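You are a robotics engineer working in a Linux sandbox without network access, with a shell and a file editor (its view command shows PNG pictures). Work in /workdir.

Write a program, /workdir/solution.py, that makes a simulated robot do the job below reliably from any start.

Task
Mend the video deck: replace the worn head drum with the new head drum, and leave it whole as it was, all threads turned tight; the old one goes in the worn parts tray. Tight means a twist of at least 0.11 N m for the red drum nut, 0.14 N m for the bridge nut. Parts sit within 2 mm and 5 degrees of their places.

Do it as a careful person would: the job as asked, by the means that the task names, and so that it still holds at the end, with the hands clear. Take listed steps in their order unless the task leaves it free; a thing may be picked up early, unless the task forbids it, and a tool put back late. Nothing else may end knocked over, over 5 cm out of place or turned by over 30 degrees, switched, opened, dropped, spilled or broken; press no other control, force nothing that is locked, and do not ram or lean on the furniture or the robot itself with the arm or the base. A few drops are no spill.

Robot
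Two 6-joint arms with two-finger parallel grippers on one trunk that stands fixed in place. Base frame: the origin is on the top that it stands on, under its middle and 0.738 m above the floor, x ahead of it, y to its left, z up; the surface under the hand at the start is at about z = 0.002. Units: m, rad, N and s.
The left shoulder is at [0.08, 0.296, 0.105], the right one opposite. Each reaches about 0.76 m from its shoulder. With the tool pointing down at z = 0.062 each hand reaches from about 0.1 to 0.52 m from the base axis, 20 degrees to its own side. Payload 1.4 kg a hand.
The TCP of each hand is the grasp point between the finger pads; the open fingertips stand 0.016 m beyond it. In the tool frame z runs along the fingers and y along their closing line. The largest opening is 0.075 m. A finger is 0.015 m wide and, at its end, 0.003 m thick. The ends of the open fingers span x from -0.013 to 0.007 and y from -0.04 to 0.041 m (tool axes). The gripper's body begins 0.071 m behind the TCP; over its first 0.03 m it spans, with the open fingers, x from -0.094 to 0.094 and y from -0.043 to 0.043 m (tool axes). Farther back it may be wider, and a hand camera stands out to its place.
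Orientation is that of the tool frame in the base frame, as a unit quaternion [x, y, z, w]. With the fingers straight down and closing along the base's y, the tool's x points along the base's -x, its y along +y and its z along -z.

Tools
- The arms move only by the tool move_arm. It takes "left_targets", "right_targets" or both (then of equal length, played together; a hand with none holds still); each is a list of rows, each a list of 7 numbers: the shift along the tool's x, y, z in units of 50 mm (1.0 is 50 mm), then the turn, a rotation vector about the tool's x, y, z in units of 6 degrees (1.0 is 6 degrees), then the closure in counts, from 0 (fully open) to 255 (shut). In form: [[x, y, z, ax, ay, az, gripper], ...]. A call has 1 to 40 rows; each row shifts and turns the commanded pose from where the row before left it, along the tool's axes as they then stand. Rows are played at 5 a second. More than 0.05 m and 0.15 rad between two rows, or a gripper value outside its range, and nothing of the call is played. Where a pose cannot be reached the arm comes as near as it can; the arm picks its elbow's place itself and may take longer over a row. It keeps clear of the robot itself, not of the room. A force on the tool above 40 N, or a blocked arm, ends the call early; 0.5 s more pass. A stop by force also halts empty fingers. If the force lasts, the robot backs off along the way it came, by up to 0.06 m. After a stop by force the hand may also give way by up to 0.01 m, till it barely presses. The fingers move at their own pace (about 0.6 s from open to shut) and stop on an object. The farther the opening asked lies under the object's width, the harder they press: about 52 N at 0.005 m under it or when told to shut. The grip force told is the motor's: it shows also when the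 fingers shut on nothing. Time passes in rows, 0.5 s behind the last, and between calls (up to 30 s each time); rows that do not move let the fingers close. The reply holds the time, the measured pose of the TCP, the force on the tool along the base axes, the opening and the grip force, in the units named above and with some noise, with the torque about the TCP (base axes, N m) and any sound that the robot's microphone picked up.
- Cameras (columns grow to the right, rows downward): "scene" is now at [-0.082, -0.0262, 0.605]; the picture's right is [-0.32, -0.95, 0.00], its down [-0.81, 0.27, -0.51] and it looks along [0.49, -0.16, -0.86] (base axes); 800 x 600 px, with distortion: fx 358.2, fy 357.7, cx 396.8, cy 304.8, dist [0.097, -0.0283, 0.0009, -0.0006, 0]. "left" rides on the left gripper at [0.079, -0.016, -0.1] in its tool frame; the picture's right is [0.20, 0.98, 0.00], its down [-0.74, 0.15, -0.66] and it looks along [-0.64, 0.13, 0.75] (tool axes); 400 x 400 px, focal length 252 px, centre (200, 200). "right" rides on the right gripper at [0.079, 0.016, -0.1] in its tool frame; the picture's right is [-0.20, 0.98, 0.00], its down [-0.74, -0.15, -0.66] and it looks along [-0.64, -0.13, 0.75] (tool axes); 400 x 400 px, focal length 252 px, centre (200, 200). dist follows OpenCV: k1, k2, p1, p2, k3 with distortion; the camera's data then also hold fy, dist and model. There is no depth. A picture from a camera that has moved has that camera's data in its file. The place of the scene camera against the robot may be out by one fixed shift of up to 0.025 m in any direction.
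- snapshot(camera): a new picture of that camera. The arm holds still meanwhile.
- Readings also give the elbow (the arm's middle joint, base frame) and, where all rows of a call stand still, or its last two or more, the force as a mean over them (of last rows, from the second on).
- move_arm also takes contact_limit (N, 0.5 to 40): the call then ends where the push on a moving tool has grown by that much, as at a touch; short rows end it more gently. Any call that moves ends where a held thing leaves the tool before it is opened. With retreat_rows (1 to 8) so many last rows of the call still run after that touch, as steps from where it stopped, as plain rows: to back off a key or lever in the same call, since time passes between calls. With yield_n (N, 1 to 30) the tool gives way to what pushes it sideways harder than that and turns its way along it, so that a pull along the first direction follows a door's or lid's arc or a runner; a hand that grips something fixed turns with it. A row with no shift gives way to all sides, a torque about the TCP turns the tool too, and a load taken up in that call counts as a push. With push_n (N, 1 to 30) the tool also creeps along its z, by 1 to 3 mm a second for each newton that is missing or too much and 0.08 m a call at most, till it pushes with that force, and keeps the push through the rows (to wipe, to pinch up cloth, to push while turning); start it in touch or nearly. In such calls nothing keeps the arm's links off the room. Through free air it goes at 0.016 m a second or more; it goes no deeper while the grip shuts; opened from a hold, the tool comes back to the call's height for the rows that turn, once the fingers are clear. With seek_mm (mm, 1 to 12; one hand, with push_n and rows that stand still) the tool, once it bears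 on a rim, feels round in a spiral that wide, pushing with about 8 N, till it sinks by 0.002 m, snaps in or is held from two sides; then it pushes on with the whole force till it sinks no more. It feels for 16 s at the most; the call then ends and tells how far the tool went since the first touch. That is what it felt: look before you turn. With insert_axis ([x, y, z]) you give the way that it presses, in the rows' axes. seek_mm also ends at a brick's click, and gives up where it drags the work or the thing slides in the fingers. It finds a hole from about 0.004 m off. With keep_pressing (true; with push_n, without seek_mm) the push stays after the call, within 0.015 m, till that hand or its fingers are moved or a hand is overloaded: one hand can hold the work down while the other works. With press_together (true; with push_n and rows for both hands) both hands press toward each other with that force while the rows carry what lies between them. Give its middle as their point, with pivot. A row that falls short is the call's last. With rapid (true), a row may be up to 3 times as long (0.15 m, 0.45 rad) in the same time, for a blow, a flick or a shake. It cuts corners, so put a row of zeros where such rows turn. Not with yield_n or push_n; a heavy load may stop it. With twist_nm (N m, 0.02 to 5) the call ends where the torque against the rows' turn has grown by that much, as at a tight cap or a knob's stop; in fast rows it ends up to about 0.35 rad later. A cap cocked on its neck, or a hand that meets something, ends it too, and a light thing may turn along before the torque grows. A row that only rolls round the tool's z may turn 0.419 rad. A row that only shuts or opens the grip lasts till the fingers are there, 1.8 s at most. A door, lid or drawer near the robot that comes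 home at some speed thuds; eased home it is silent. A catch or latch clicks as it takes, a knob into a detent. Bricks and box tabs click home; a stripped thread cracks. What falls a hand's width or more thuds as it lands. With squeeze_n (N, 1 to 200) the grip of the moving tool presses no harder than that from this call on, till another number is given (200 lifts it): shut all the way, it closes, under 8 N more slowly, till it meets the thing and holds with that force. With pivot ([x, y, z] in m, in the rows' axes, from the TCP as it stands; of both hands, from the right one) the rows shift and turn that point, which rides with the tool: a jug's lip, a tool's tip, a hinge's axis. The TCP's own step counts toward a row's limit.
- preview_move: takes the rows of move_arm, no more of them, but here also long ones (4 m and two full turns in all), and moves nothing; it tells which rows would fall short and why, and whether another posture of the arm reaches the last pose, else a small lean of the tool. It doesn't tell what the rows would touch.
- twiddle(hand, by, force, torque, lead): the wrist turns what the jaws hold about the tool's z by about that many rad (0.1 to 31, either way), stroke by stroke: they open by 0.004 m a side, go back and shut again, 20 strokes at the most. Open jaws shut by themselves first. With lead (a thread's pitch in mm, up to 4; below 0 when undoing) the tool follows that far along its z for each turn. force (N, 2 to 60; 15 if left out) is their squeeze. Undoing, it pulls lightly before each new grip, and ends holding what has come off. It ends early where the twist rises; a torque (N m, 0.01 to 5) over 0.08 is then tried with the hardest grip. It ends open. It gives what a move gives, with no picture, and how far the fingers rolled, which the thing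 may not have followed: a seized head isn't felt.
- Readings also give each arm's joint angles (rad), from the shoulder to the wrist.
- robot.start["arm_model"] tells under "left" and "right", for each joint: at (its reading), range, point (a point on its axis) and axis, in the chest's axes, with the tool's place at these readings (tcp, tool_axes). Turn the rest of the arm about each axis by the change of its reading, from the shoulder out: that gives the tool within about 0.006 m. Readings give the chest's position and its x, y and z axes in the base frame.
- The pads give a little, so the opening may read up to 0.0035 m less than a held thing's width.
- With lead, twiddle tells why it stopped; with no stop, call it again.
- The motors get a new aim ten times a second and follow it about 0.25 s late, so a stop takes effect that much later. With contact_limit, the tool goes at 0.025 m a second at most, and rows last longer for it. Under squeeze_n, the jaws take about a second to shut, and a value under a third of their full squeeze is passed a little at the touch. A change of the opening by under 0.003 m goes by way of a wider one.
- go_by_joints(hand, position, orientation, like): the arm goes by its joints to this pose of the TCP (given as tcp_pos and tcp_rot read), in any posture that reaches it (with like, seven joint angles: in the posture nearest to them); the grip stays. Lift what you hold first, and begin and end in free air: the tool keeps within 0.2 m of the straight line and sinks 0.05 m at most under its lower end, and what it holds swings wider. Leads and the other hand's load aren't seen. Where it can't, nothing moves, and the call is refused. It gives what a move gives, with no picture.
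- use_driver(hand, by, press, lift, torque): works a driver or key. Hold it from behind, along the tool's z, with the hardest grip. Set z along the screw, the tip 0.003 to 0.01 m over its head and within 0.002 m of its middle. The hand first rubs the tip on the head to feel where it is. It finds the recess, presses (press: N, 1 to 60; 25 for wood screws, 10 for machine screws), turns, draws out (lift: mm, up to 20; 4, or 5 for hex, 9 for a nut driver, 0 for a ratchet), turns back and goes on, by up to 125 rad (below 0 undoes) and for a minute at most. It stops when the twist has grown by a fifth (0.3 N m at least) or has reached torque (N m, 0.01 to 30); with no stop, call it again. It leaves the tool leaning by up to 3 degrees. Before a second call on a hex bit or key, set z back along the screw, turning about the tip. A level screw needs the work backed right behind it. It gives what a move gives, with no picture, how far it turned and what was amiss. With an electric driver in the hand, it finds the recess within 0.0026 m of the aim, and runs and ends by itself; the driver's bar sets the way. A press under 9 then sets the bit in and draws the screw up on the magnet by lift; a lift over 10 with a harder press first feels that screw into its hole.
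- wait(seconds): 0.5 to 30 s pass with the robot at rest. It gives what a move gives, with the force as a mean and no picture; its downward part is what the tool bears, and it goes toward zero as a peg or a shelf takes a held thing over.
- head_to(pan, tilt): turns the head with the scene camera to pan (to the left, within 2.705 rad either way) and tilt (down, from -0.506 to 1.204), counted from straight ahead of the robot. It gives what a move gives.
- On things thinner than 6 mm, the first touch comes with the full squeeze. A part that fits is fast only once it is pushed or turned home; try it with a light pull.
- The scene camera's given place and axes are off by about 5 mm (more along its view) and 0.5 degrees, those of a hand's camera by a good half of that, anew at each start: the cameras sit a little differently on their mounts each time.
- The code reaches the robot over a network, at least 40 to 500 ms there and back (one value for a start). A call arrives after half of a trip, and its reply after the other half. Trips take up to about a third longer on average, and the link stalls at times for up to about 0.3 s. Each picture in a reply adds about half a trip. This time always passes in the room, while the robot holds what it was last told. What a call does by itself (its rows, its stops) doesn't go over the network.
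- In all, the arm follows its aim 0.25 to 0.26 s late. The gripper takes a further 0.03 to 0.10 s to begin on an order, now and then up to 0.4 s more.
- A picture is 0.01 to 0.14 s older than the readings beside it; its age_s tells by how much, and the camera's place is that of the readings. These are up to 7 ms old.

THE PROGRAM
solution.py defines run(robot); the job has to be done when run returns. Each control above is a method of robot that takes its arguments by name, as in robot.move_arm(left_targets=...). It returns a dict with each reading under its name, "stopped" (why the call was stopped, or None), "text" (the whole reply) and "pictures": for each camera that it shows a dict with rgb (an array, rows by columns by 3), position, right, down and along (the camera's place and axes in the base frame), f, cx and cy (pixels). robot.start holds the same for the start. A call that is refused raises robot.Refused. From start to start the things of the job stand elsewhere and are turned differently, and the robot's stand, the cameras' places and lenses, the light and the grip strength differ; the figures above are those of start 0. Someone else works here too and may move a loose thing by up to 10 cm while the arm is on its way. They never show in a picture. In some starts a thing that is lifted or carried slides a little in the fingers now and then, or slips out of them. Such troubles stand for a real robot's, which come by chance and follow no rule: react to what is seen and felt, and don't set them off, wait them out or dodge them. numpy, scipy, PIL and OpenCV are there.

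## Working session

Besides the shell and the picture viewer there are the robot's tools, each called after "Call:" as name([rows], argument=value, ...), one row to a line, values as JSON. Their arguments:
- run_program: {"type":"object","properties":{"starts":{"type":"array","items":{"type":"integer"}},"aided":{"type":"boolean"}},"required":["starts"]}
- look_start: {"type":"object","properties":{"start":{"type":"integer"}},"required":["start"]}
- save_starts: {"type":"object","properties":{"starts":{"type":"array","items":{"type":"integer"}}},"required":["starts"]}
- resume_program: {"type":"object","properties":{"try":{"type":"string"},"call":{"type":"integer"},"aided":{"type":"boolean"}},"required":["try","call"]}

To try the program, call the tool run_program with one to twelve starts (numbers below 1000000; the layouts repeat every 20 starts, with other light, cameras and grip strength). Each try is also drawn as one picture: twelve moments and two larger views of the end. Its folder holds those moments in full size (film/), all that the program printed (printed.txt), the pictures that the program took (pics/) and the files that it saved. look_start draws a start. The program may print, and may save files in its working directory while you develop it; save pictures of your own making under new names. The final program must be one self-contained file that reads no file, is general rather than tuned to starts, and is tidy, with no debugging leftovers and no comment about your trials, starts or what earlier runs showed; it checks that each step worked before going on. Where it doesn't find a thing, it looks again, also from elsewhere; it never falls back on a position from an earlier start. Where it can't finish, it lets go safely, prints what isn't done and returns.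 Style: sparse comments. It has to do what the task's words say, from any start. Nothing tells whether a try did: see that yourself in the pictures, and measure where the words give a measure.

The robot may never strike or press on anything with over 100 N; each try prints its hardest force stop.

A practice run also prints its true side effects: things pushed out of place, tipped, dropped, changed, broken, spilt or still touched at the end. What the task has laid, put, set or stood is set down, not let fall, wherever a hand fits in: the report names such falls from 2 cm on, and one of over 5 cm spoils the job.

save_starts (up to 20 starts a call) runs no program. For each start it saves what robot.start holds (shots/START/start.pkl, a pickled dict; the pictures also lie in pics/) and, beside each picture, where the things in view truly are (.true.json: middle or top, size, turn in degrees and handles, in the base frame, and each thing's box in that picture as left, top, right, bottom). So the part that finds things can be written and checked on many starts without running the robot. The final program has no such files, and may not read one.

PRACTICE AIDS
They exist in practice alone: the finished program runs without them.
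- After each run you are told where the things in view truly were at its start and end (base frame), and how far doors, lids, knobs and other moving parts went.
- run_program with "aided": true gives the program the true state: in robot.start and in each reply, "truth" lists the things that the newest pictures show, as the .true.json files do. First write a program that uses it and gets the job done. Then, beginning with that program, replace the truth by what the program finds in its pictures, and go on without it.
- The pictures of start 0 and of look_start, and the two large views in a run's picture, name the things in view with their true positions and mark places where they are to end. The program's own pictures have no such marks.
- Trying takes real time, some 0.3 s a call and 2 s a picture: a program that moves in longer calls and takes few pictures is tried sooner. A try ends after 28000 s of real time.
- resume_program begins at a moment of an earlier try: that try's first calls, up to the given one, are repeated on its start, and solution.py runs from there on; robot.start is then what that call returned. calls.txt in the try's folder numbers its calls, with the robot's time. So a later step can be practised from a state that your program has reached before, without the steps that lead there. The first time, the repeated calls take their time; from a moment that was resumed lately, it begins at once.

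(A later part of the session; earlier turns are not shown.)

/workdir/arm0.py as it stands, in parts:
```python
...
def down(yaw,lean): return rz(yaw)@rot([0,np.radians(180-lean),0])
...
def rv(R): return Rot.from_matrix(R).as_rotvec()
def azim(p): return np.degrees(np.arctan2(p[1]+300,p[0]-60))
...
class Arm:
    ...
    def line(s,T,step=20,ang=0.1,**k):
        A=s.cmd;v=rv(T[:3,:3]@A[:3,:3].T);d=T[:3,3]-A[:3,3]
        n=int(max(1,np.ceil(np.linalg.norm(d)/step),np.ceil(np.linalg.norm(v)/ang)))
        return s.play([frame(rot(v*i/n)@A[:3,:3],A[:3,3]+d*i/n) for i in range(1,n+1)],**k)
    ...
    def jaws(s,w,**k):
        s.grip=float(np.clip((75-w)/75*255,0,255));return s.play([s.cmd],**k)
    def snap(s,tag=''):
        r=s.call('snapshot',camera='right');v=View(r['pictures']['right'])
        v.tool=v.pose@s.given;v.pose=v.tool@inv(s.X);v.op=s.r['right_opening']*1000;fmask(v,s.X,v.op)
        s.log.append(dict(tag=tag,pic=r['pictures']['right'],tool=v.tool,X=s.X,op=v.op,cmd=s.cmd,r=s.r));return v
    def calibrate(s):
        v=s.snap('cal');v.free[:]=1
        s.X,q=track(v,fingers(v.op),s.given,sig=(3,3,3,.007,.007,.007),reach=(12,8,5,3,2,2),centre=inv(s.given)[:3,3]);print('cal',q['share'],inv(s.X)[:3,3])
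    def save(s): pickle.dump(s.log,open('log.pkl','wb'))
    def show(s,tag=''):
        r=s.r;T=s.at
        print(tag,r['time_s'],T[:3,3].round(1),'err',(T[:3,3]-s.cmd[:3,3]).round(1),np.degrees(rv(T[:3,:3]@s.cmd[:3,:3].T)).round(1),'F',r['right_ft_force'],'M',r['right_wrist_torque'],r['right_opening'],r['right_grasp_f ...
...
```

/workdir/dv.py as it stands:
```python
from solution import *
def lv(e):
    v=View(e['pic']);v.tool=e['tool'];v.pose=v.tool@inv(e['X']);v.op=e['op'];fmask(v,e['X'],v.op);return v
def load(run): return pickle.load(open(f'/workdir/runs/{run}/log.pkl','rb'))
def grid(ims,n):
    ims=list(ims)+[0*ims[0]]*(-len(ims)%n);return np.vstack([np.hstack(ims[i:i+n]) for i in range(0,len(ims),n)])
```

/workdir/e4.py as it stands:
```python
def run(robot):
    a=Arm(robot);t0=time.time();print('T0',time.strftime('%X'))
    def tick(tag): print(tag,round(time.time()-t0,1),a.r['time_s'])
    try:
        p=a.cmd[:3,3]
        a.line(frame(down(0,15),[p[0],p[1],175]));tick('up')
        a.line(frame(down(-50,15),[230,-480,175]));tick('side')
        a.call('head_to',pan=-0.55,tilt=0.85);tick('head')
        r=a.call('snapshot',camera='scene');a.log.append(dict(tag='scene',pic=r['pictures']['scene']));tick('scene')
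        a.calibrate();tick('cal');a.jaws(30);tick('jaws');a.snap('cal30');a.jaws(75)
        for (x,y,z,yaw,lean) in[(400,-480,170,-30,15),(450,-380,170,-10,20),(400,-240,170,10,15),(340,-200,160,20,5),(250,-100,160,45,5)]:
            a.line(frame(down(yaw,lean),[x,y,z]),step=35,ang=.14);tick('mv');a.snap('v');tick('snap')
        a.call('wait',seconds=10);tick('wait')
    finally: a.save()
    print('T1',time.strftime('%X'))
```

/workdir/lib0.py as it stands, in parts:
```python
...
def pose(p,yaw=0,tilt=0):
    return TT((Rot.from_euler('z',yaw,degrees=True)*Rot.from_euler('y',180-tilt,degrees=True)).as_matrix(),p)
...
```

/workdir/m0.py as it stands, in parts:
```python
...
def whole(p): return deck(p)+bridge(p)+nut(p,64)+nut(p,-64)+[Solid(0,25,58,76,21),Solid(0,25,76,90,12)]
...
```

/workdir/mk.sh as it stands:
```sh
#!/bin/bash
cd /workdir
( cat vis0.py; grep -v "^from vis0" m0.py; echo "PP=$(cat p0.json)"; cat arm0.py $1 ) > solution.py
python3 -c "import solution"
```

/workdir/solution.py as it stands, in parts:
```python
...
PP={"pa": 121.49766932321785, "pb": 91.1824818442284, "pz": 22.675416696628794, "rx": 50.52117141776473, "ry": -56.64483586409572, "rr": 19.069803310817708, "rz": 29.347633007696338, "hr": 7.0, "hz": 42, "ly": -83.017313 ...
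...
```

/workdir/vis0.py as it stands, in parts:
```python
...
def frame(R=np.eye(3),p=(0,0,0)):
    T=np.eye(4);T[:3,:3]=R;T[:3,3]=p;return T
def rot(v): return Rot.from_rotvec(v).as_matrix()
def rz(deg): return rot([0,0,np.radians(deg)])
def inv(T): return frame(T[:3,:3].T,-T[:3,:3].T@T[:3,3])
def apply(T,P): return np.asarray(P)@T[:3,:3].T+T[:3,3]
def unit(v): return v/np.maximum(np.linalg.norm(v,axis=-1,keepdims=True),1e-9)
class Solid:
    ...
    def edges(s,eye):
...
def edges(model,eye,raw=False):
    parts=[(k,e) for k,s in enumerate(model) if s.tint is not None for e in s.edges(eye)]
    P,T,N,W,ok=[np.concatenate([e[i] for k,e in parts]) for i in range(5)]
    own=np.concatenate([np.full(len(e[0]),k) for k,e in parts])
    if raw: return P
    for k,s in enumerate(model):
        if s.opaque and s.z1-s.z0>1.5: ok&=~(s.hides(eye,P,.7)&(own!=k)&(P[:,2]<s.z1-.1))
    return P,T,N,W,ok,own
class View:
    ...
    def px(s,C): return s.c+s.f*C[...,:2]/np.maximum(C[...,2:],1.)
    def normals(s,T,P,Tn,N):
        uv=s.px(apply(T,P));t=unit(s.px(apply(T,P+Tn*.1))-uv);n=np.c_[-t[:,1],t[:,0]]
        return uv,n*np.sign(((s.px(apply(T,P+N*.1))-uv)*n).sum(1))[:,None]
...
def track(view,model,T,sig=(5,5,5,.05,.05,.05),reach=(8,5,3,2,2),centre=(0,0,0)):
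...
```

View /workdir/v/a.png

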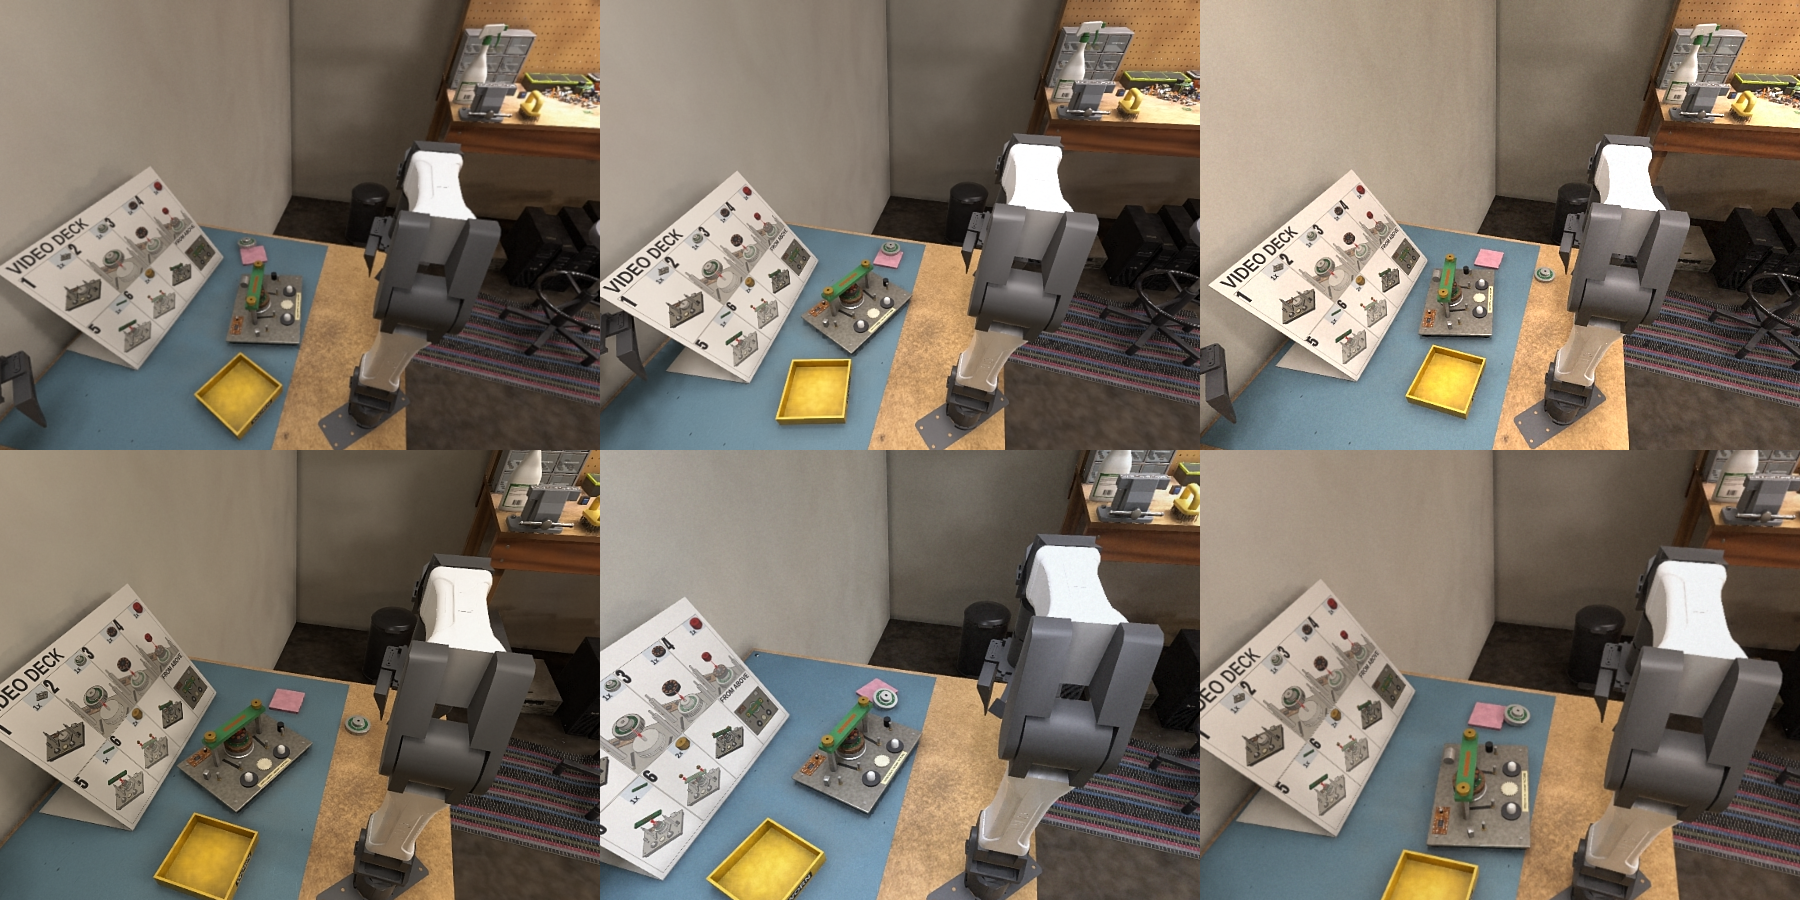

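View /workdir/v/b.png

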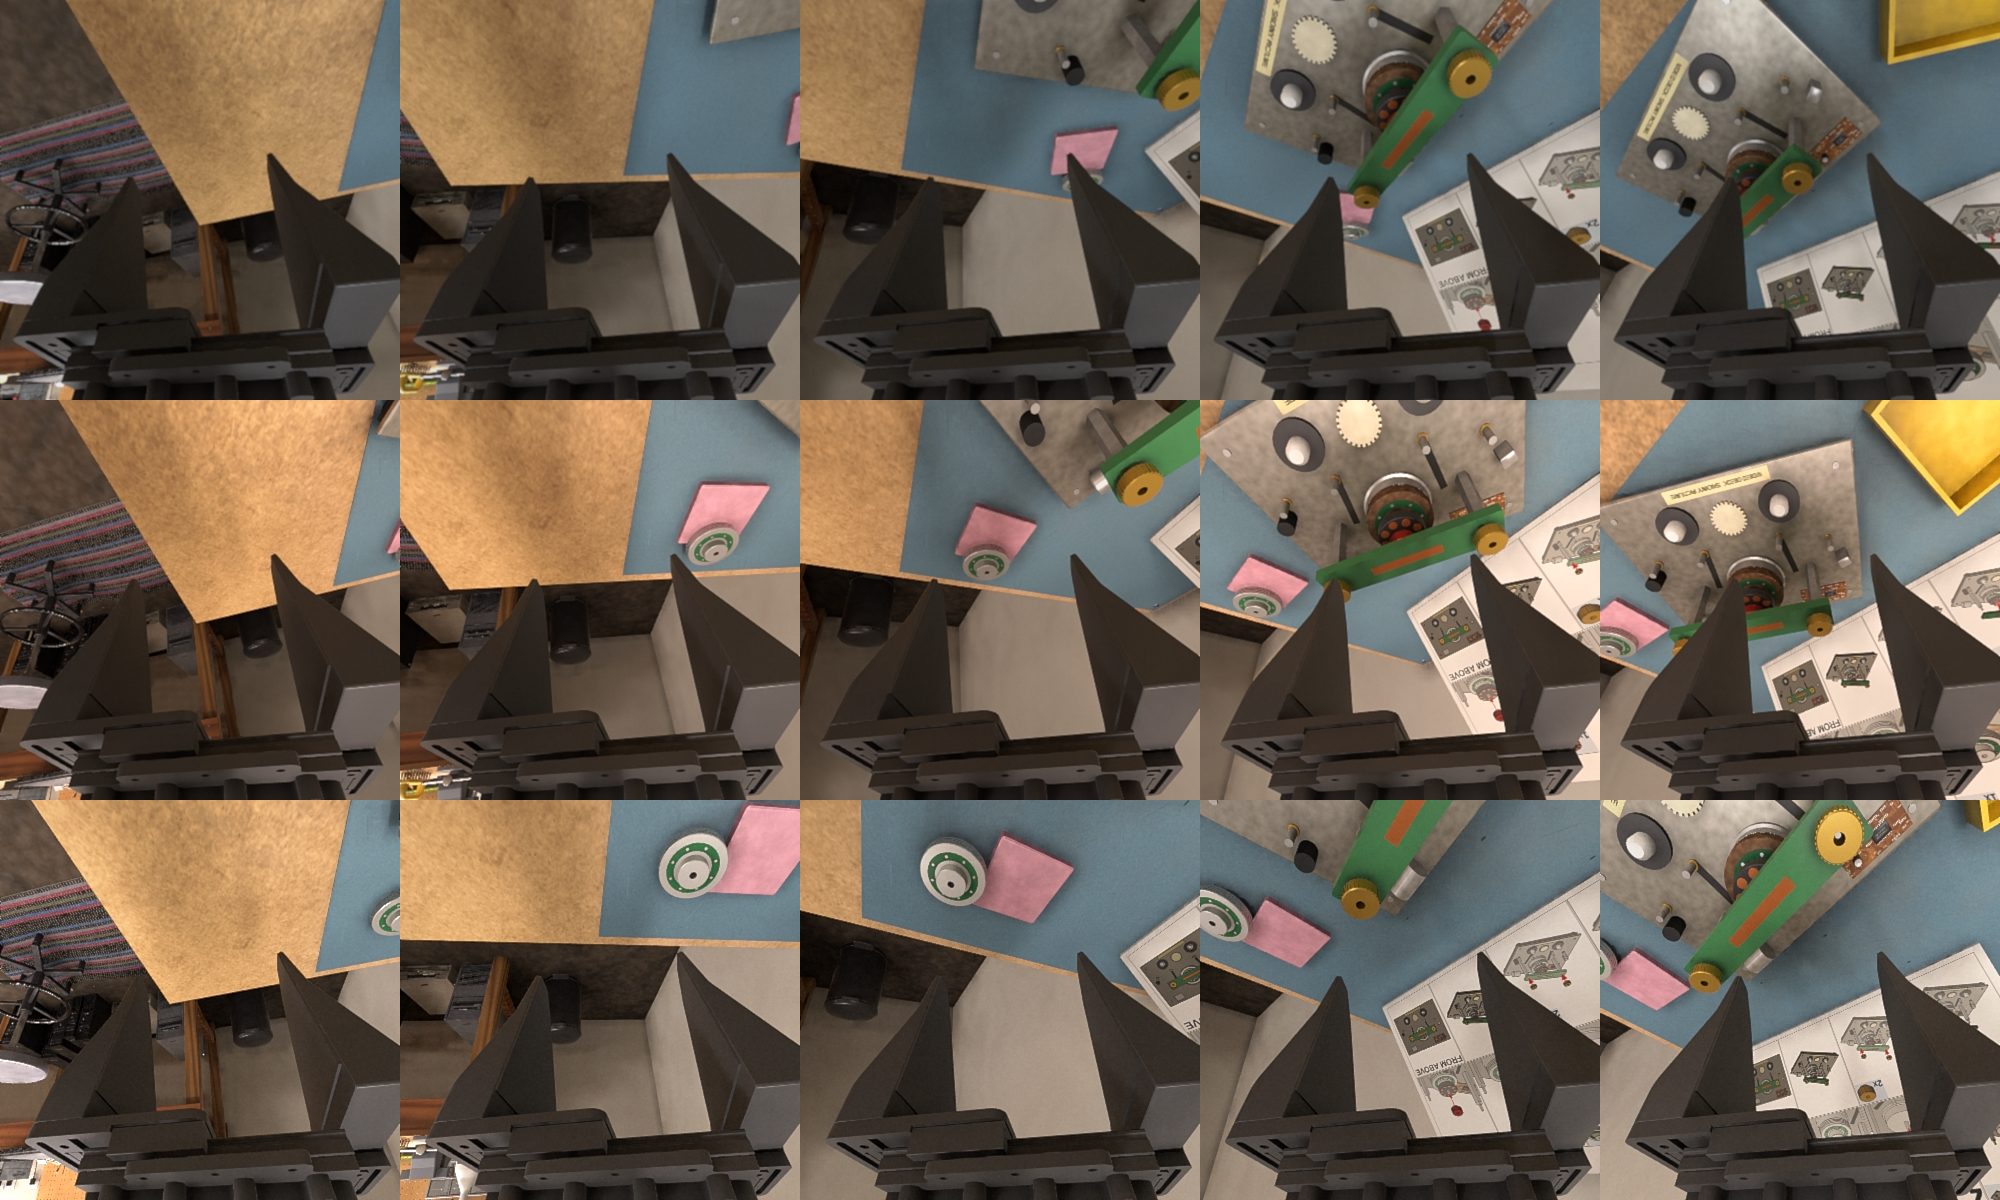

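```bash
cd /workdir; cat >> vis0.py <<'E'
def slopes(view,blur):
    if not hasattr(view,'g'): view.g={}
    if blur not in view.g:
        I=cv2.GaussianBlur(view.img,(0,0),blur);level=cv2.GaussianBlur(view.img,(0,0),2*blur)+12
        G=np.concatenate([cv2.Sobel(I,-1,*d,ksize=1)/level for d in((1,0),(0,1))],2)*-blur
        view.g[blur]=G*(view.free>0)[...,None]
    return view.g[blur]
def coarse(view,model,T,span=24,rolls=(0,),blur=1.5):
    G=slopes(view,blur);h,w=G.shape[:2];k=np.arange(-span,span+1,2);S=np.stack(np.meshgrid(k,k),-1).reshape(-1,2);best=(-1,T)
    P,Tn,N,W,ok,own=edges(model,inv(T)[:3,3]);ok&=apply(T,P)[:,2]>20
    P,Tn,N,W=P[ok],Tn[ok],N[ok],W[ok];uv=view.px(apply(T,P));ok=(np.abs(uv-[w/2,h/2])<[w/2+span,h/2+span]).all(1)
    if ok.sum()<5: return T,0.
    P,Tn,N,W=P[ok],Tn[ok],N[ok],W[ok];mid=unit(unit(apply(T,P)).mean(0))
    for a in rolls:
        A=frame(rot(mid*np.radians(a)))@T;uv,n=view.normals(A,P,Tn,N)
        i=np.rint(uv).astype(int)[None]+S[:,None];inside=(i>=0).all(2)&(i[...,0]<w)&(i[...,1]<h)
        r=(G[i[...,1].clip(0,h-1),i[...,0].clip(0,w-1)]*np.c_[W*n[:,:1],W*n[:,1:]].astype(np.float32)).sum(2)
        sc=(np.clip(r/.12,-.3,1)*inside).mean(1)*(1-.15*(S**2).sum(1)/span**2/2);j=np.argmax(sc)
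        if sc[j]>best[0]:
            to=unit(np.r_[(view.px(mid*100)+S[j]-view.c)/view.f,1]);best=(sc[j],frame(rot(np.cross(mid,to)))@A)
    return best[1],float(best[0])
E
./mk.sh e4.py; cat > t1.py <<'E'
from dv import *
import sys
TR={3:(413,-254,-34),8:(420,-242,-70),14:(430,-251,-32),7:(424,-238,-71),21:(407,-250,-60),30:(325,-251,-34)}
M=whole(PP);items=[]
for s,(x,y,yaw) in TR.items():
    L=load(f'008_start{s}');D=frame(rz(yaw),[x,y,0])
    v,X=View(L[6]['pic']),L[6]['X']
    for i in(5,6,7):
        L[i]['X']
        v=lv(L[i]);t=time.time();T,sc=coarse(v,M,inv(v.pose)@D,span=30,rolls=(-3,0,3));T,q=track(v,M,T,reach=(6,4,3,2,2),sig=(8,8,8,.1,.1,.1));E=inv(D)@v.pose@T
        print(s,i,round(sc,2),round(q['share'],2),q['n'],'at drum',D[:3,:3]@(apply(E,[0,25,100])-[0,25,100]),np.degrees(D[:3,:3]@rv(E[:3,:3])),round(time.time()-t,2))
        items.append((f'008_start{s}',i,T))
pickle.dump(items,open('it1.pkl','wb'))
E
python3 t1.py
```

```text
3 5 0.7 0.86 457 at drum [5.36 1.43 1.38] [-0.64 -2.49  0.56] 0.22
3 6 0.63 0.84 488 at drum [5.04 3.53 2.51] [-0.28 -2.51  0.91] 0.21
3 7 0.57 0.82 165 at drum [3.76 7.9  5.09] [ 0.69 -2.79  0.3 ] 0.12
8 5 0.56 0.92 417 at drum [ 5.32 -0.99  1.26] [-2.18 -2.14 -0.08] 0.19
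8 6 0.64 0.83 483 at drum [6.44 0.79 2.7 ] [-2.21 -1.89  0.17] 0.2
8 7 0.7 0.75 226 at drum [9.41 5.4  8.08] [-1.03 -2.5   0.33] 0.13
14 5 0.8 0.87 494 at drum [5.36 2.53 3.2 ] [ 1.62 -2.51 -2.83] 0.19
14 6 0.66 0.8 471 at drum [2.1  1.36 0.79] [ 1.4  -2.09 -2.92] 0.21
14 7 0.56 0.81 154 at drum [-7.78  1.08 -3.06] [ 1.82 -1.58 -3.45] 0.12
7 5 0.72 0.93 430 at drum [3.42 0.3  0.87] [-0.35 -1.3  -0.5 ] 0.19
7 6 0.71 0.86 468 at drum [3.52 1.46 0.34] [-0.61 -0.83 -0.39] 0.2
7 7 0.74 0.85 231 at drum [3.42 2.2  0.5 ] [ 0.03 -1.   -0.23] 0.13
21 5 0.53 0.9 421 at drum [8.84 5.78 6.22] [ 1.29 -4.57  2.39] 0.18
21 6 0.42 0.8 461 at drum [ 8.47 12.57  4.56] [ 2.02 -3.87  2.33] 0.21
21 7 0.43 0.8 230 at drum [ 8.33 24.33 -1.98] [ 3.33 -1.92  2.34] 0.13
30 5 0.68 0.92 168 at drum [ 4.16  4.68 -1.72] [ 0.48  1.21 -1.42] 0.11
30 6 0.67 0.92 393 at drum [ 2.29  2.09 -3.09] [-0.03  1.13 -1.36] 0.17
30 7 0.62 0.85 161 at drum [ 0.1  -3.43 -4.72] [-0.53  0.91 -1.54] 0.12
```

```bash
cd /workdir; cat > e5.py <<'E'
def run(robot):
    import sys
    sys.stdout=open('out.txt','w')
    a=Arm(robot)
    try:
        t=[t for t in robot.start['truth'] if t['name']=='video deck'][0];C=np.array(t['centre'])*[1000,1000,0];az=azim(C)
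        a.log.append(dict(tag='truth',D=frame(rz(t['yaw']),C),start=robot.start))
        p=a.cmd[:3,3]
        a.line(frame(down(0,15),[p[0],p[1],170]));a.line(frame(down(0,5),[230,-330,150]),step=35)
        a.line(frame(down(-20,-10),[220,-370,60]),step=35)
        a.calibrate();a.jaws(45);a.snap('cal');a.jaws(22);a.snap('cal');a.line(frame(down(0,5),[230,-330,155]),step=35)
        r=np.hypot(C[0]-60,C[1]+300)
        for (dx,dy,z,yaw,lean) in [(-40,0,160,0,5),(20,0,155,0,10),(50,20,160,0,18),(20,0,155,0,10),(0,40,150,-35,10),(0,60,150,-70,10),(0,40,150,-35,10),(0,-30,150,35,10),(0,-40,150,70,10),(0,-30,150,35,10),(-60,0,220,0,20),(-100,0,150,0,0),(-170,0,100,0,0),(-160,-30,60,20,10),(-170,0,150,0,0),(-40,0,160,0,5),(-20,0,150,0,30)]:
            p=C+rz(az)@[dx,dy,z]
            a.line(frame(down(az+yaw,lean),p),step=35,ang=.14);a.show('v');a.snap('v')
    finally: a.save();sys.stdout.flush()
E
./mk.sh e5.py
```

```text
(no output)
```

Call:
run_program(starts=[21,14,8,23], aided=true)

```text
start 21: the program ran to its end; ended at 39 s after 43 calls; force stops 0; side effects: none; picture: runs/009_start21/film.png
truly, at the start (base frame, m): video deck middle [0.407, -0.25, 0.056], turned -60.0 degrees; new head drum middle [0.542, -0.39, 0.022], turned -114.0 degrees; drum rotor middle [0.429, -0.237, 0.071], turned -60.0 degrees; earth bridge middle [0.429, -0.237, 0.097], turned -60.0 degrees; red drum nut middle [0.429, -0.237, 0.083], turned -60.0 degrees; bridge nut middle [0.397, -0.182, 0.11], turned -60.0 degrees; bridge nut middle [0.461, -0.293, 0.11], turned -60.0 degrees; worn head drum middle [0.429, -0.237, 0.055], turned -60.0 degrees; worn parts tray top [0.266, -0.004, 0.006], turned -64.0 degrees; drum pad middle [0.588,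 -0.391, 0.007], turned -74.0 degrees; worn parts tray middle [0.266, -0.004, 0.017], turned -64.0 degrees; video deck leaflet middle [0.557, 0.052, 0.135], turned -49.0 degrees
truly, at the end (base frame, m): video deck middle [0.407, -0.25, 0.056], turned -60.0 degrees; new head drum middle [0.542, -0.39, 0.022], turned -114.0 degrees; drum rotor middle [0.429, -0.237, 0.071], turned -60.0 degrees; earth bridge middle [0.429, -0.237, 0.097], turned -60.0 degrees; red drum nut middle [0.429, -0.237, 0.083], turned -60.0 degrees; bridge nut middle [0.397, -0.182, 0.11], turned -60.0 degrees; bridge nut middle [0.461, -0.293, 0.11], turned -60.0 degrees; worn head drum middle [0.429, -0.237, 0.055], turned -60.0 degrees; worn parts tray top [0.266, -0.004, 0.006], turned -64.0 degrees; worn parts tray middle [0.266, -0.004, 0.017], turned -64.0 degrees; drum pad middle [0.588, -0.391, 0.007], turned -74.0 degrees; video deck leaflet middle [0.557, 0.052, 0.135], turned -49.0 degrees

start 14: the program ran to its end; ended at 40 s after 43 calls; force stops 0; side effects: none; picture: runs/009_start14/film.png
truly, at the start (base frame, m): video deck middle [0.43, -0.251, 0.056], turned -32.0 degrees; new head drum middle [0.403, -0.519, 0.011], turned -167.0 degrees; drum rotor middle [0.444, -0.23, 0.071], turned -32.0 degrees; earth bridge middle [0.444, -0.23, 0.097], turned -32.0 degrees; bridge nut middle [0.39, -0.196, 0.11], turned -32.0 degrees; bridge nut middle [0.498, -0.265, 0.11], turned -32.0 degrees; worn head drum middle [0.444, -0.23, 0.055], turned -32.0 degrees; worn parts tray top [0.233, -0.124, 0.006], turned -48.0 degrees; drum pad middle [0.552, -0.413, 0.007], turned -45.0 degrees; worn parts tray middle [0.233, -0.124, 0.017],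 turned -48.0 degrees; video deck leaflet middle [0.558, -0.031, 0.135], turned -44.0 degrees
truly, at the end (base frame, m): video deck middle [0.43, -0.251, 0.056], turned -32.0 degrees; new head drum middle [0.403, -0.519, 0.011], turned -167.0 degrees; drum rotor middle [0.444, -0.23, 0.071], turned -32.0 degrees; earth bridge middle [0.444, -0.23, 0.097], turned -32.0 degrees; red drum nut middle [0.444, -0.23, 0.083], turned -32.0 degrees; bridge nut middle [0.39, -0.196, 0.11], turned -32.0 degrees; bridge nut middle [0.498, -0.265, 0.11], turned -32.0 degrees; worn head drum middle [0.444, -0.23, 0.055], turned -32.0 degrees; worn parts tray top [0.233, -0.124, 0.006], turned -48.0 degrees; drum pad middle [0.552, -0.413, 0.007], turned -45.0 degrees; worn parts tray middle [0.233, -0.124, 0.017], turned -48.0 degrees; video deck leaflet middle [0.558, -0.031, 0.135], turned -44.0 degrees

start 8: the program ran to its end; ended at 38 s after 43 calls; force stops 0; side effects: none; picture: runs/009_start8/film.png
truly, at the start (base frame, m): video deck middle [0.42, -0.242, 0.056], turned -70.0 degrees; drum rotor middle [0.443, -0.234, 0.071], turned -70.0 degrees; earth bridge middle [0.443, -0.234, 0.097], turned -70.0 degrees; red drum nut middle [0.443, -0.234, 0.083], turned -70.0 degrees; bridge nut middle [0.422, -0.173, 0.11], turned -70.0 degrees; bridge nut middle [0.465, -0.294, 0.11], turned -70.0 degrees; worn head drum middle [0.443, -0.234, 0.055], turned -70.0 degrees; worn parts tray top [0.256, -0.063, 0.006], turned -31.0 degrees; drum pad middle [0.562, -0.417, 0.007], turned -47.0 degrees; worn parts tray middle [0.256, -0.063, 0.017], turned -31.0 degrees; video deck leaflet middle [0.576, -0.013, 0.135], turned -42.0 degrees
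truly, at the end (base frame, m): video deck middle [0.42, -0.242, 0.056], turned -70.0 degrees; new head drum middle [0.589, -0.441, 0.023], turned 162.0 degrees; drum rotor middle [0.443, -0.234, 0.071], turned -70.0 degrees; earth bridge middle [0.443, -0.234, 0.097], turned -70.0 degrees; red drum nut middle [0.443, -0.234, 0.083], turned -70.0 degrees; bridge nut middle [0.422, -0.173, 0.11], turned -70.0 degrees; bridge nut middle [0.465, -0.294, 0.11], turned -70.0 degrees; worn head drum middle [0.443, -0.234, 0.055], turned -70.0 degrees; worn parts tray top [0.256, -0.063, 0.006], turned -31.0 degrees; worn parts tray middle [0.256, -0.063, 0.017], turned -31.0 degrees; drum pad middle [0.562, -0.417, 0.007], turned -47.0 degrees; video deck leaflet middle [0.576, -0.013, 0.135], turned -42.0 degrees

start 23: the program ran to its end; ended at 37 s after 43 calls; force stops 0; side effects: none; picture: runs/009_start23/film.png
truly, at the start (base frame, m): video deck middle [0.413, -0.254, 0.056], turned -34.0 degrees; new head drum middle [0.704, -0.327, 0.019], turned 38.0 degrees; drum rotor middle [0.427, -0.233, 0.071], turned -34.0 degrees; earth bridge middle [0.427, -0.233, 0.097], turned -34.0 degrees; red drum nut middle [0.427, -0.233, 0.083], turned -34.0 degrees; bridge nut middle [0.374, -0.198, 0.11], turned -34.0 degrees; bridge nut middle [0.48, -0.269, 0.11], turned -34.0 degrees; worn head drum middle [0.427, -0.233, 0.055], turned -34.0 degrees; worn parts tray top [0.227, -0.09, 0.006], turned -70.0 degrees; drum pad middle [0.641, -0.32, 0.007], turned -17.0 degrees; worn parts tray middle [0.227, -0.09, 0.017], turned -70.0 degrees; video deck leaflet middle [0.617, -0.013, 0.135], turned -49.0 degrees
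truly, at the end (base frame, m): video deck middle [0.413, -0.254, 0.056], turned -34.0 degrees; new head drum middle [0.704, -0.327, 0.019], turned 38.0 degrees; drum rotor middle [0.427, -0.233, 0.071], turned -34.0 degrees; earth bridge middle [0.427, -0.233, 0.097], turned -34.0 degrees; red drum nut middle [0.427, -0.233, 0.083], turned -34.0 degrees; bridge nut middle [0.374, -0.198, 0.11], turned -34.0 degrees; bridge nut middle [0.48, -0.269, 0.11], turned -34.0 degrees; worn head drum middle [0.427, -0.233, 0.055], turned -34.0 degrees; worn parts tray top [0.227, -0.09, 0.006], turned -70.0 degrees; worn parts tray middle [0.227, -0.09, 0.017], turned -70.0 degrees; drum pad middle [0.641, -0.32, 0.007], turned -17.0 degrees; video deck leaflet middle [0.617, -0.013, 0.135], turned -49.0 degrees
```

```bash
cd /workdir; ls; cat vis0.py
```

```text
arm0.py
ba0.py
ba1.py
ba2.py
c0.pkl
dv.py
e1.py
e2.py
e3.py
e4.py
e5.py
f0.py
f1.py
f2.py
fp.json
it1.pkl
kin.py
lib0.py
m0.py
mk.sh
p0.json
pics
runs
shots
solution.py
start0
summ.py
t1.py
v
vis0.py
vw.py
import numpy as np, cv2
from scipy.spatial.transform import Rotation as Rot
DARK=(-1/3,-1/3,-1/3);LIGHT=(1/3,1/3,1/3);YELLOW=(.5,.5,-1);GREEN=(-.5,1,-.5);WARM=(.7,0,-.7);RED=(1,-.5,-.5);ORANGE=(.7,-.7,0)
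def frame(R=np.eye(3),p=(0,0,0)):
    T=np.eye(4);T[:3,:3]=R;T[:3,3]=p;return T
def rot(v): return Rot.from_rotvec(v).as_matrix()
def rz(deg): return rot([0,0,np.radians(deg)])
def inv(T): return frame(T[:3,:3].T,-T[:3,:3].T@T[:3,3])
def apply(T,P): return np.asarray(P)@T[:3,:3].T+T[:3,3]
def unit(v): return v/np.maximum(np.linalg.norm(v,axis=-1,keepdims=True),1e-9)
class Solid:
    def __init__(s,x,y,z0,z1,a,b=None,tint=None,yaw=0,use='tls',face=None,n=None,opaque=True):
        s.x,s.y,s.z0,s.z1,s.a,s.b,s.tint,s.yaw,s.use,s.face,s.opaque=x,y,z0,z1,a,b,tint,yaw,use,face,opaque
        s.n=n or ((int(np.clip(a*2,12,48)),0) if b is None else (int(np.clip(a/2,2,30)),int(np.clip(b/2,2,30))))
        s.nz=4
    def edges(s,eye):
        c=np.array([s.x,s.y,0.]);R=rz(s.yaw);e=(eye-c)@R
        if s.b is None:
            t=np.arange(s.n[0])*2*np.pi/s.n[0];N=np.c_[np.cos(t),np.sin(t),0*t];P=N*s.a
            d=np.hypot(*e[:2]);t=np.arctan2(e[1],e[0])+np.array([-1,1])*np.arccos(min(s.a/max(d,1e-6),1))
            VN=np.c_[np.cos(t),np.sin(t),0*t];V=VN*s.a;vok=np.full(2,d>s.a*1.2)
        else:
            u,v=[(np.arange(k)+.5)/k*2-1 for k in s.n]
            P=np.vstack([np.c_[u,0*u+g,0*u] for g in(-1,1)]+[np.c_[0*v+g,v,0*v] for g in(-1,1)])*[s.a,s.b,0]
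            N=np.vstack([np.c_[0*u,0*u+g,0*u] for g in(-1,1)]+[np.c_[0*v+g,0*v,0*v] for g in(-1,1)])
            VN=np.array([[1,1,0],[1,-1,0],[-1,1,0],[-1,-1,0.]]);V=VN*[s.a,s.b,0]
            f=((e-V)*VN)[:,:2]>0;vok=f[:,0]!=f[:,1]
        near=((e-P)*N).sum(1)>0;Z=np.array([0,0,1.]);Tn=np.cross(Z,N)
        out=[]
        if 't' in s.use: out.append((P+Z*s.z1,Tn,N,s.tint,~near))
        if 'l' in s.use: out.append((P+Z*s.z0,Tn,N,s.tint,near))
        if s.face is not None: out.append((P+Z*s.z1,Tn,N,s.face,near))
        if 's' in s.use and s.z1-s.z0>4:
            for z in s.z0+(np.arange(s.nz)+.5)/s.nz*(s.z1-s.z0): out.append((V+Z*z,0*V+Z,VN,s.tint,vok))
        return [(p@R.T+c,t@R.T,n@R.T,0*p+w,ok) for p,t,n,w,ok in out]
    def hides(s,eye,P,pad=0.):
        c=np.array([s.x,s.y,0.]);R=rz(s.yaw);e=(eye-c)@R;d=(P-c)@R-e;d[np.abs(d)<1e-9]=1e-9
        def slab(k,lo,hi):
            a,b=(lo-e[k])/d[:,k],(hi-e[k])/d[:,k];return np.minimum(a,b),np.maximum(a,b)
        lo,hi=slab(2,s.z0,s.z1+pad)
        if s.b is None:
            A=(d[:,:2]**2).sum(1);B=d[:,:2]@e[:2];D=B*B-A*(e[:2]@e[:2]-(s.a+pad)**2);q=np.sqrt(np.maximum(D,0))
            spans=[((-B-q)/A,(-B+q)/A)]
        else: spans=[slab(0,-s.a-pad,s.a+pad),slab(1,-s.b-pad,s.b+pad)]
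        for a,b in spans: lo,hi=np.maximum(lo,a),np.minimum(hi,b)
        L=np.linalg.norm(d,axis=1)
        return (lo<hi)&(hi>0)&(lo<1-(3*pad+.5)/L)
def edges(model,eye,raw=False):
    parts=[(k,e) for k,s in enumerate(model) if s.tint is not None for e in s.edges(eye)]
    P,T,N,W,ok=[np.concatenate([e[i] for k,e in parts]) for i in range(5)]
    own=np.concatenate([np.full(len(e[0]),k) for k,e in parts])
    if raw: return P
    for k,s in enumerate(model):
        if s.opaque and s.z1-s.z0>1.5: ok&=~(s.hides(eye,P,.7)&(own!=k)&(P[:,2]<s.z1-.1))
    return P,T,N,W,ok,own
class View:
    def __init__(s,pic):
        s.rgb=pic['rgb'];s.f=pic['f'];s.c=np.array([pic['cx'],pic['cy']])-.5
        if 'dist' in pic:
            K=np.array([[s.f,0,s.c[0]],[0,pic['fy'],s.c[1]],[0,0,1]]);K2=K.copy();K2[1,1]=s.f
            s.rgb=cv2.undistort(s.rgb,K,np.array(pic['dist'],float),None,K2)
        s.pose=frame(Rot.from_matrix(np.c_[pic['right'],pic['down'],pic['along']]).as_matrix(),np.array(pic['position'])*1000)
        s.img=s.rgb.astype(np.float32);s.free=np.ones(s.rgb.shape[:2],np.uint8)
    def px(s,C): return s.c+s.f*C[...,:2]/np.maximum(C[...,2:],1.)
    def normals(s,T,P,Tn,N):
        uv=s.px(apply(T,P));t=unit(s.px(apply(T,P+Tn*.1))-uv);n=np.c_[-t[:,1],t[:,0]]
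        return uv,n*np.sign(((s.px(apply(T,P+N*.1))-uv)*n).sum(1))[:,None]
    def clear(s,uv):
        h,w=s.free.shape;i=np.rint(uv).astype(int)
        return (i[...,0]>2)&(i[...,1]>2)&(i[...,0]<w-3)&(i[...,1]<h-3)&(s.free[i[...,1].clip(0,h-1),i[...,0].clip(0,w-1)]>0)
    def probe(s,uv,n,W,reach):
        k=np.arange(-reach-3,reach+3.1,.5);t=np.c_[-n[:,1],n[:,0]]
        Q=(uv[:,None]+k[None,:,None]*n[:,None]).astype(np.float32);t=t[:,None].astype(np.float32)
        I=sum(cv2.remap(s.img,Q+t*g,None,cv2.INTER_LINEAR,borderMode=cv2.BORDER_REPLICATE) for g in(-.8,0,.8))/3
        I=cv2.GaussianBlur(I,(5,1),1.)
        step=I[:,:-4]-I[:,4:];level=cv2.blur(I,(13,1))[:,2:-2]+12
        r=((step/level)*W[:,None]).sum(2);k=k[2:-2]
        peak=np.zeros_like(r);peak[:,1:-1]=(r[:,1:-1]>=r[:,:-2])&(r[:,1:-1]>r[:,2:])
        j=np.argmax(peak*r*np.exp(-.5*(k/reach*1.3)**2)*(np.abs(k)<=reach),1).clip(1,len(k)-2);i=np.arange(len(j))
        g=(step*(W/level[i,j])[:,None]).sum(2)
        for _ in range(2): j=(j+np.argmax(np.c_[g[i,j-1],g[i,j],g[i,j+1]],1)-1).clip(1,len(k)-2)
        a,b,c=g[i,j-1],g[i,j],g[i,j+1]
        off=k[j]+.25*np.clip((a-c)/np.minimum(a-2*b+c,-1e-6),-1,1)
        return off,b*(np.abs(off)<=reach)
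def track(view,model,T,sig=(5,5,5,.05,.05,.05),reach=(8,5,3,2,2),centre=(0,0,0)):
    prior=T;info=np.diag(1/np.array(sig,float)**2);centre=np.array(centre,float);x=np.zeros(6)
    def at(x): R=rot(x[3:]);return prior@frame(R,centre-R@centre+x[:3])
    for rch in reach:
        T=at(x);P,Tn,N,W,ok,own=edges(model,inv(T)[:3,3])
        uv,n=view.normals(T,P,Tn,N);ok&=view.clear(uv)&(apply(T,P)[:,2]>20)
        P,uv,n,W=P[ok],uv[ok],n[ok],W[ok]
        off,g=view.probe(uv,n,W,rch);goal=uv+n*off[:,None];w0=np.clip((g-.04)/.15,0,1)
        for it in range(4):
            uv=view.px(apply(at(x),P));r=((goal-uv)*n).sum(1)
            J=np.stack([((view.px(apply(at(x+d),P))-uv)*n).sum(1)/d.sum() for d in np.diag([.01]*3+[1e-4]*3)],1)
            w=w0/(1+(r/(rch/4))**2)**2
            H=(J*w[:,None]).T@J/(rch/2)**2+info
            x=x+np.linalg.solve(H,(J*w[:,None]).T@r/(rch/2)**2-info@x)
    return at(x),dict(share=float(((np.abs(r)<1)&(w0>.3)).mean()),n=len(r),cov=np.linalg.inv(H),P=P,r=r,w=w,goal=goal,nrm=n,ok=ok,own=own[ok])
def draw(view,model,T,s=3,m=None,col=(0,0,255)):
    if m is None: m=cv2.resize(np.ascontiguousarray(view.rgb[...,::-1]),None,fx=s,fy=s,interpolation=cv2.INTER_CUBIC)
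    P,Tn,N,W,ok,own=edges(model,inv(T)[:3,3]);uv=view.px(apply(T,P));ok&=view.clear(uv)
    for u in uv[ok]: cv2.circle(m,tuple(np.rint((u+.5)*s*4-2).astype(int)),5,col,-1,cv2.LINE_AA,2)
    return m
class Strand:
    opaque=False
    def __init__(s,a,b,out,n,tint=DARK): s.a,s.b,s.out,s.n,s.tint=np.array(a,float),np.array(b,float),np.array(out,float),n,tint
    def edges(s,eye):
        P=s.a+((np.arange(s.n)+.5)/s.n)[:,None]*(s.b-s.a)
        return [(P,0*P+unit(s.b-s.a),0*P+s.out,0*P+s.tint,np.ones(s.n,bool))]
def slopes(view,blur):
    if not hasattr(view,'g'): view.g={}
    if blur not in view.g:
        I=cv2.GaussianBlur(view.img,(0,0),blur);level=cv2.GaussianBlur(view.img,(0,0),2*blur)+12
        G=np.concatenate([cv2.Sobel(I,-1,*d,ksize=1)/level for d in((1,0),(0,1))],2)*-blur
        view.g[blur]=G*(view.free>0)[...,None]
    return view.g[blur]
def coarse(view,model,T,span=24,rolls=(0,),blur=1.5):
    G=slopes(view,blur);h,w=G.shape[:2];k=np.arange(-span,span+1,2);S=np.stack(np.meshgrid(k,k),-1).reshape(-1,2);best=(-1,T)
    P,Tn,N,W,ok,own=edges(model,inv(T)[:3,3]);ok&=apply(T,P)[:,2]>20
    P,Tn,N,W=P[ok],Tn[ok],N[ok],W[ok];uv=view.px(apply(T,P));ok=(np.abs(uv-[w/2,h/2])<[w/2+span,h/2+span]).all(1)
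    if ok.sum()<5: return T,0.
    P,Tn,N,W=P[ok],Tn[ok],N[ok],W[ok];mid=unit(unit(apply(T,P)).mean(0))
    for a in rolls:
        A=frame(rot(mid*np.radians(a)))@T;uv,n=view.normals(A,P,Tn,N)
        i=np.rint(uv).astype(int)[None]+S[:,None];inside=(i>=0).all(2)&(i[...,0]<w)&(i[...,1]<h)
        r=(G[i[...,1].clip(0,h-1),i[...,0].clip(0,w-1)]*np.c_[W*n[:,:1],W*n[:,1:]].astype(np.float32)).sum(2)
        sc=(np.clip(r/.12,-.3,1)*inside).mean(1)*(1-.15*(S**2).sum(1)/span**2/2);j=np.argmax(sc)
        if sc[j]>best[0]:
            to=unit(np.r_[(view.px(mid*100)+S[j]-view.c)/view.f,1]);best=(sc[j],frame(rot(np.cross(mid,to)))@A)
    return best[1],float(best[0])
```

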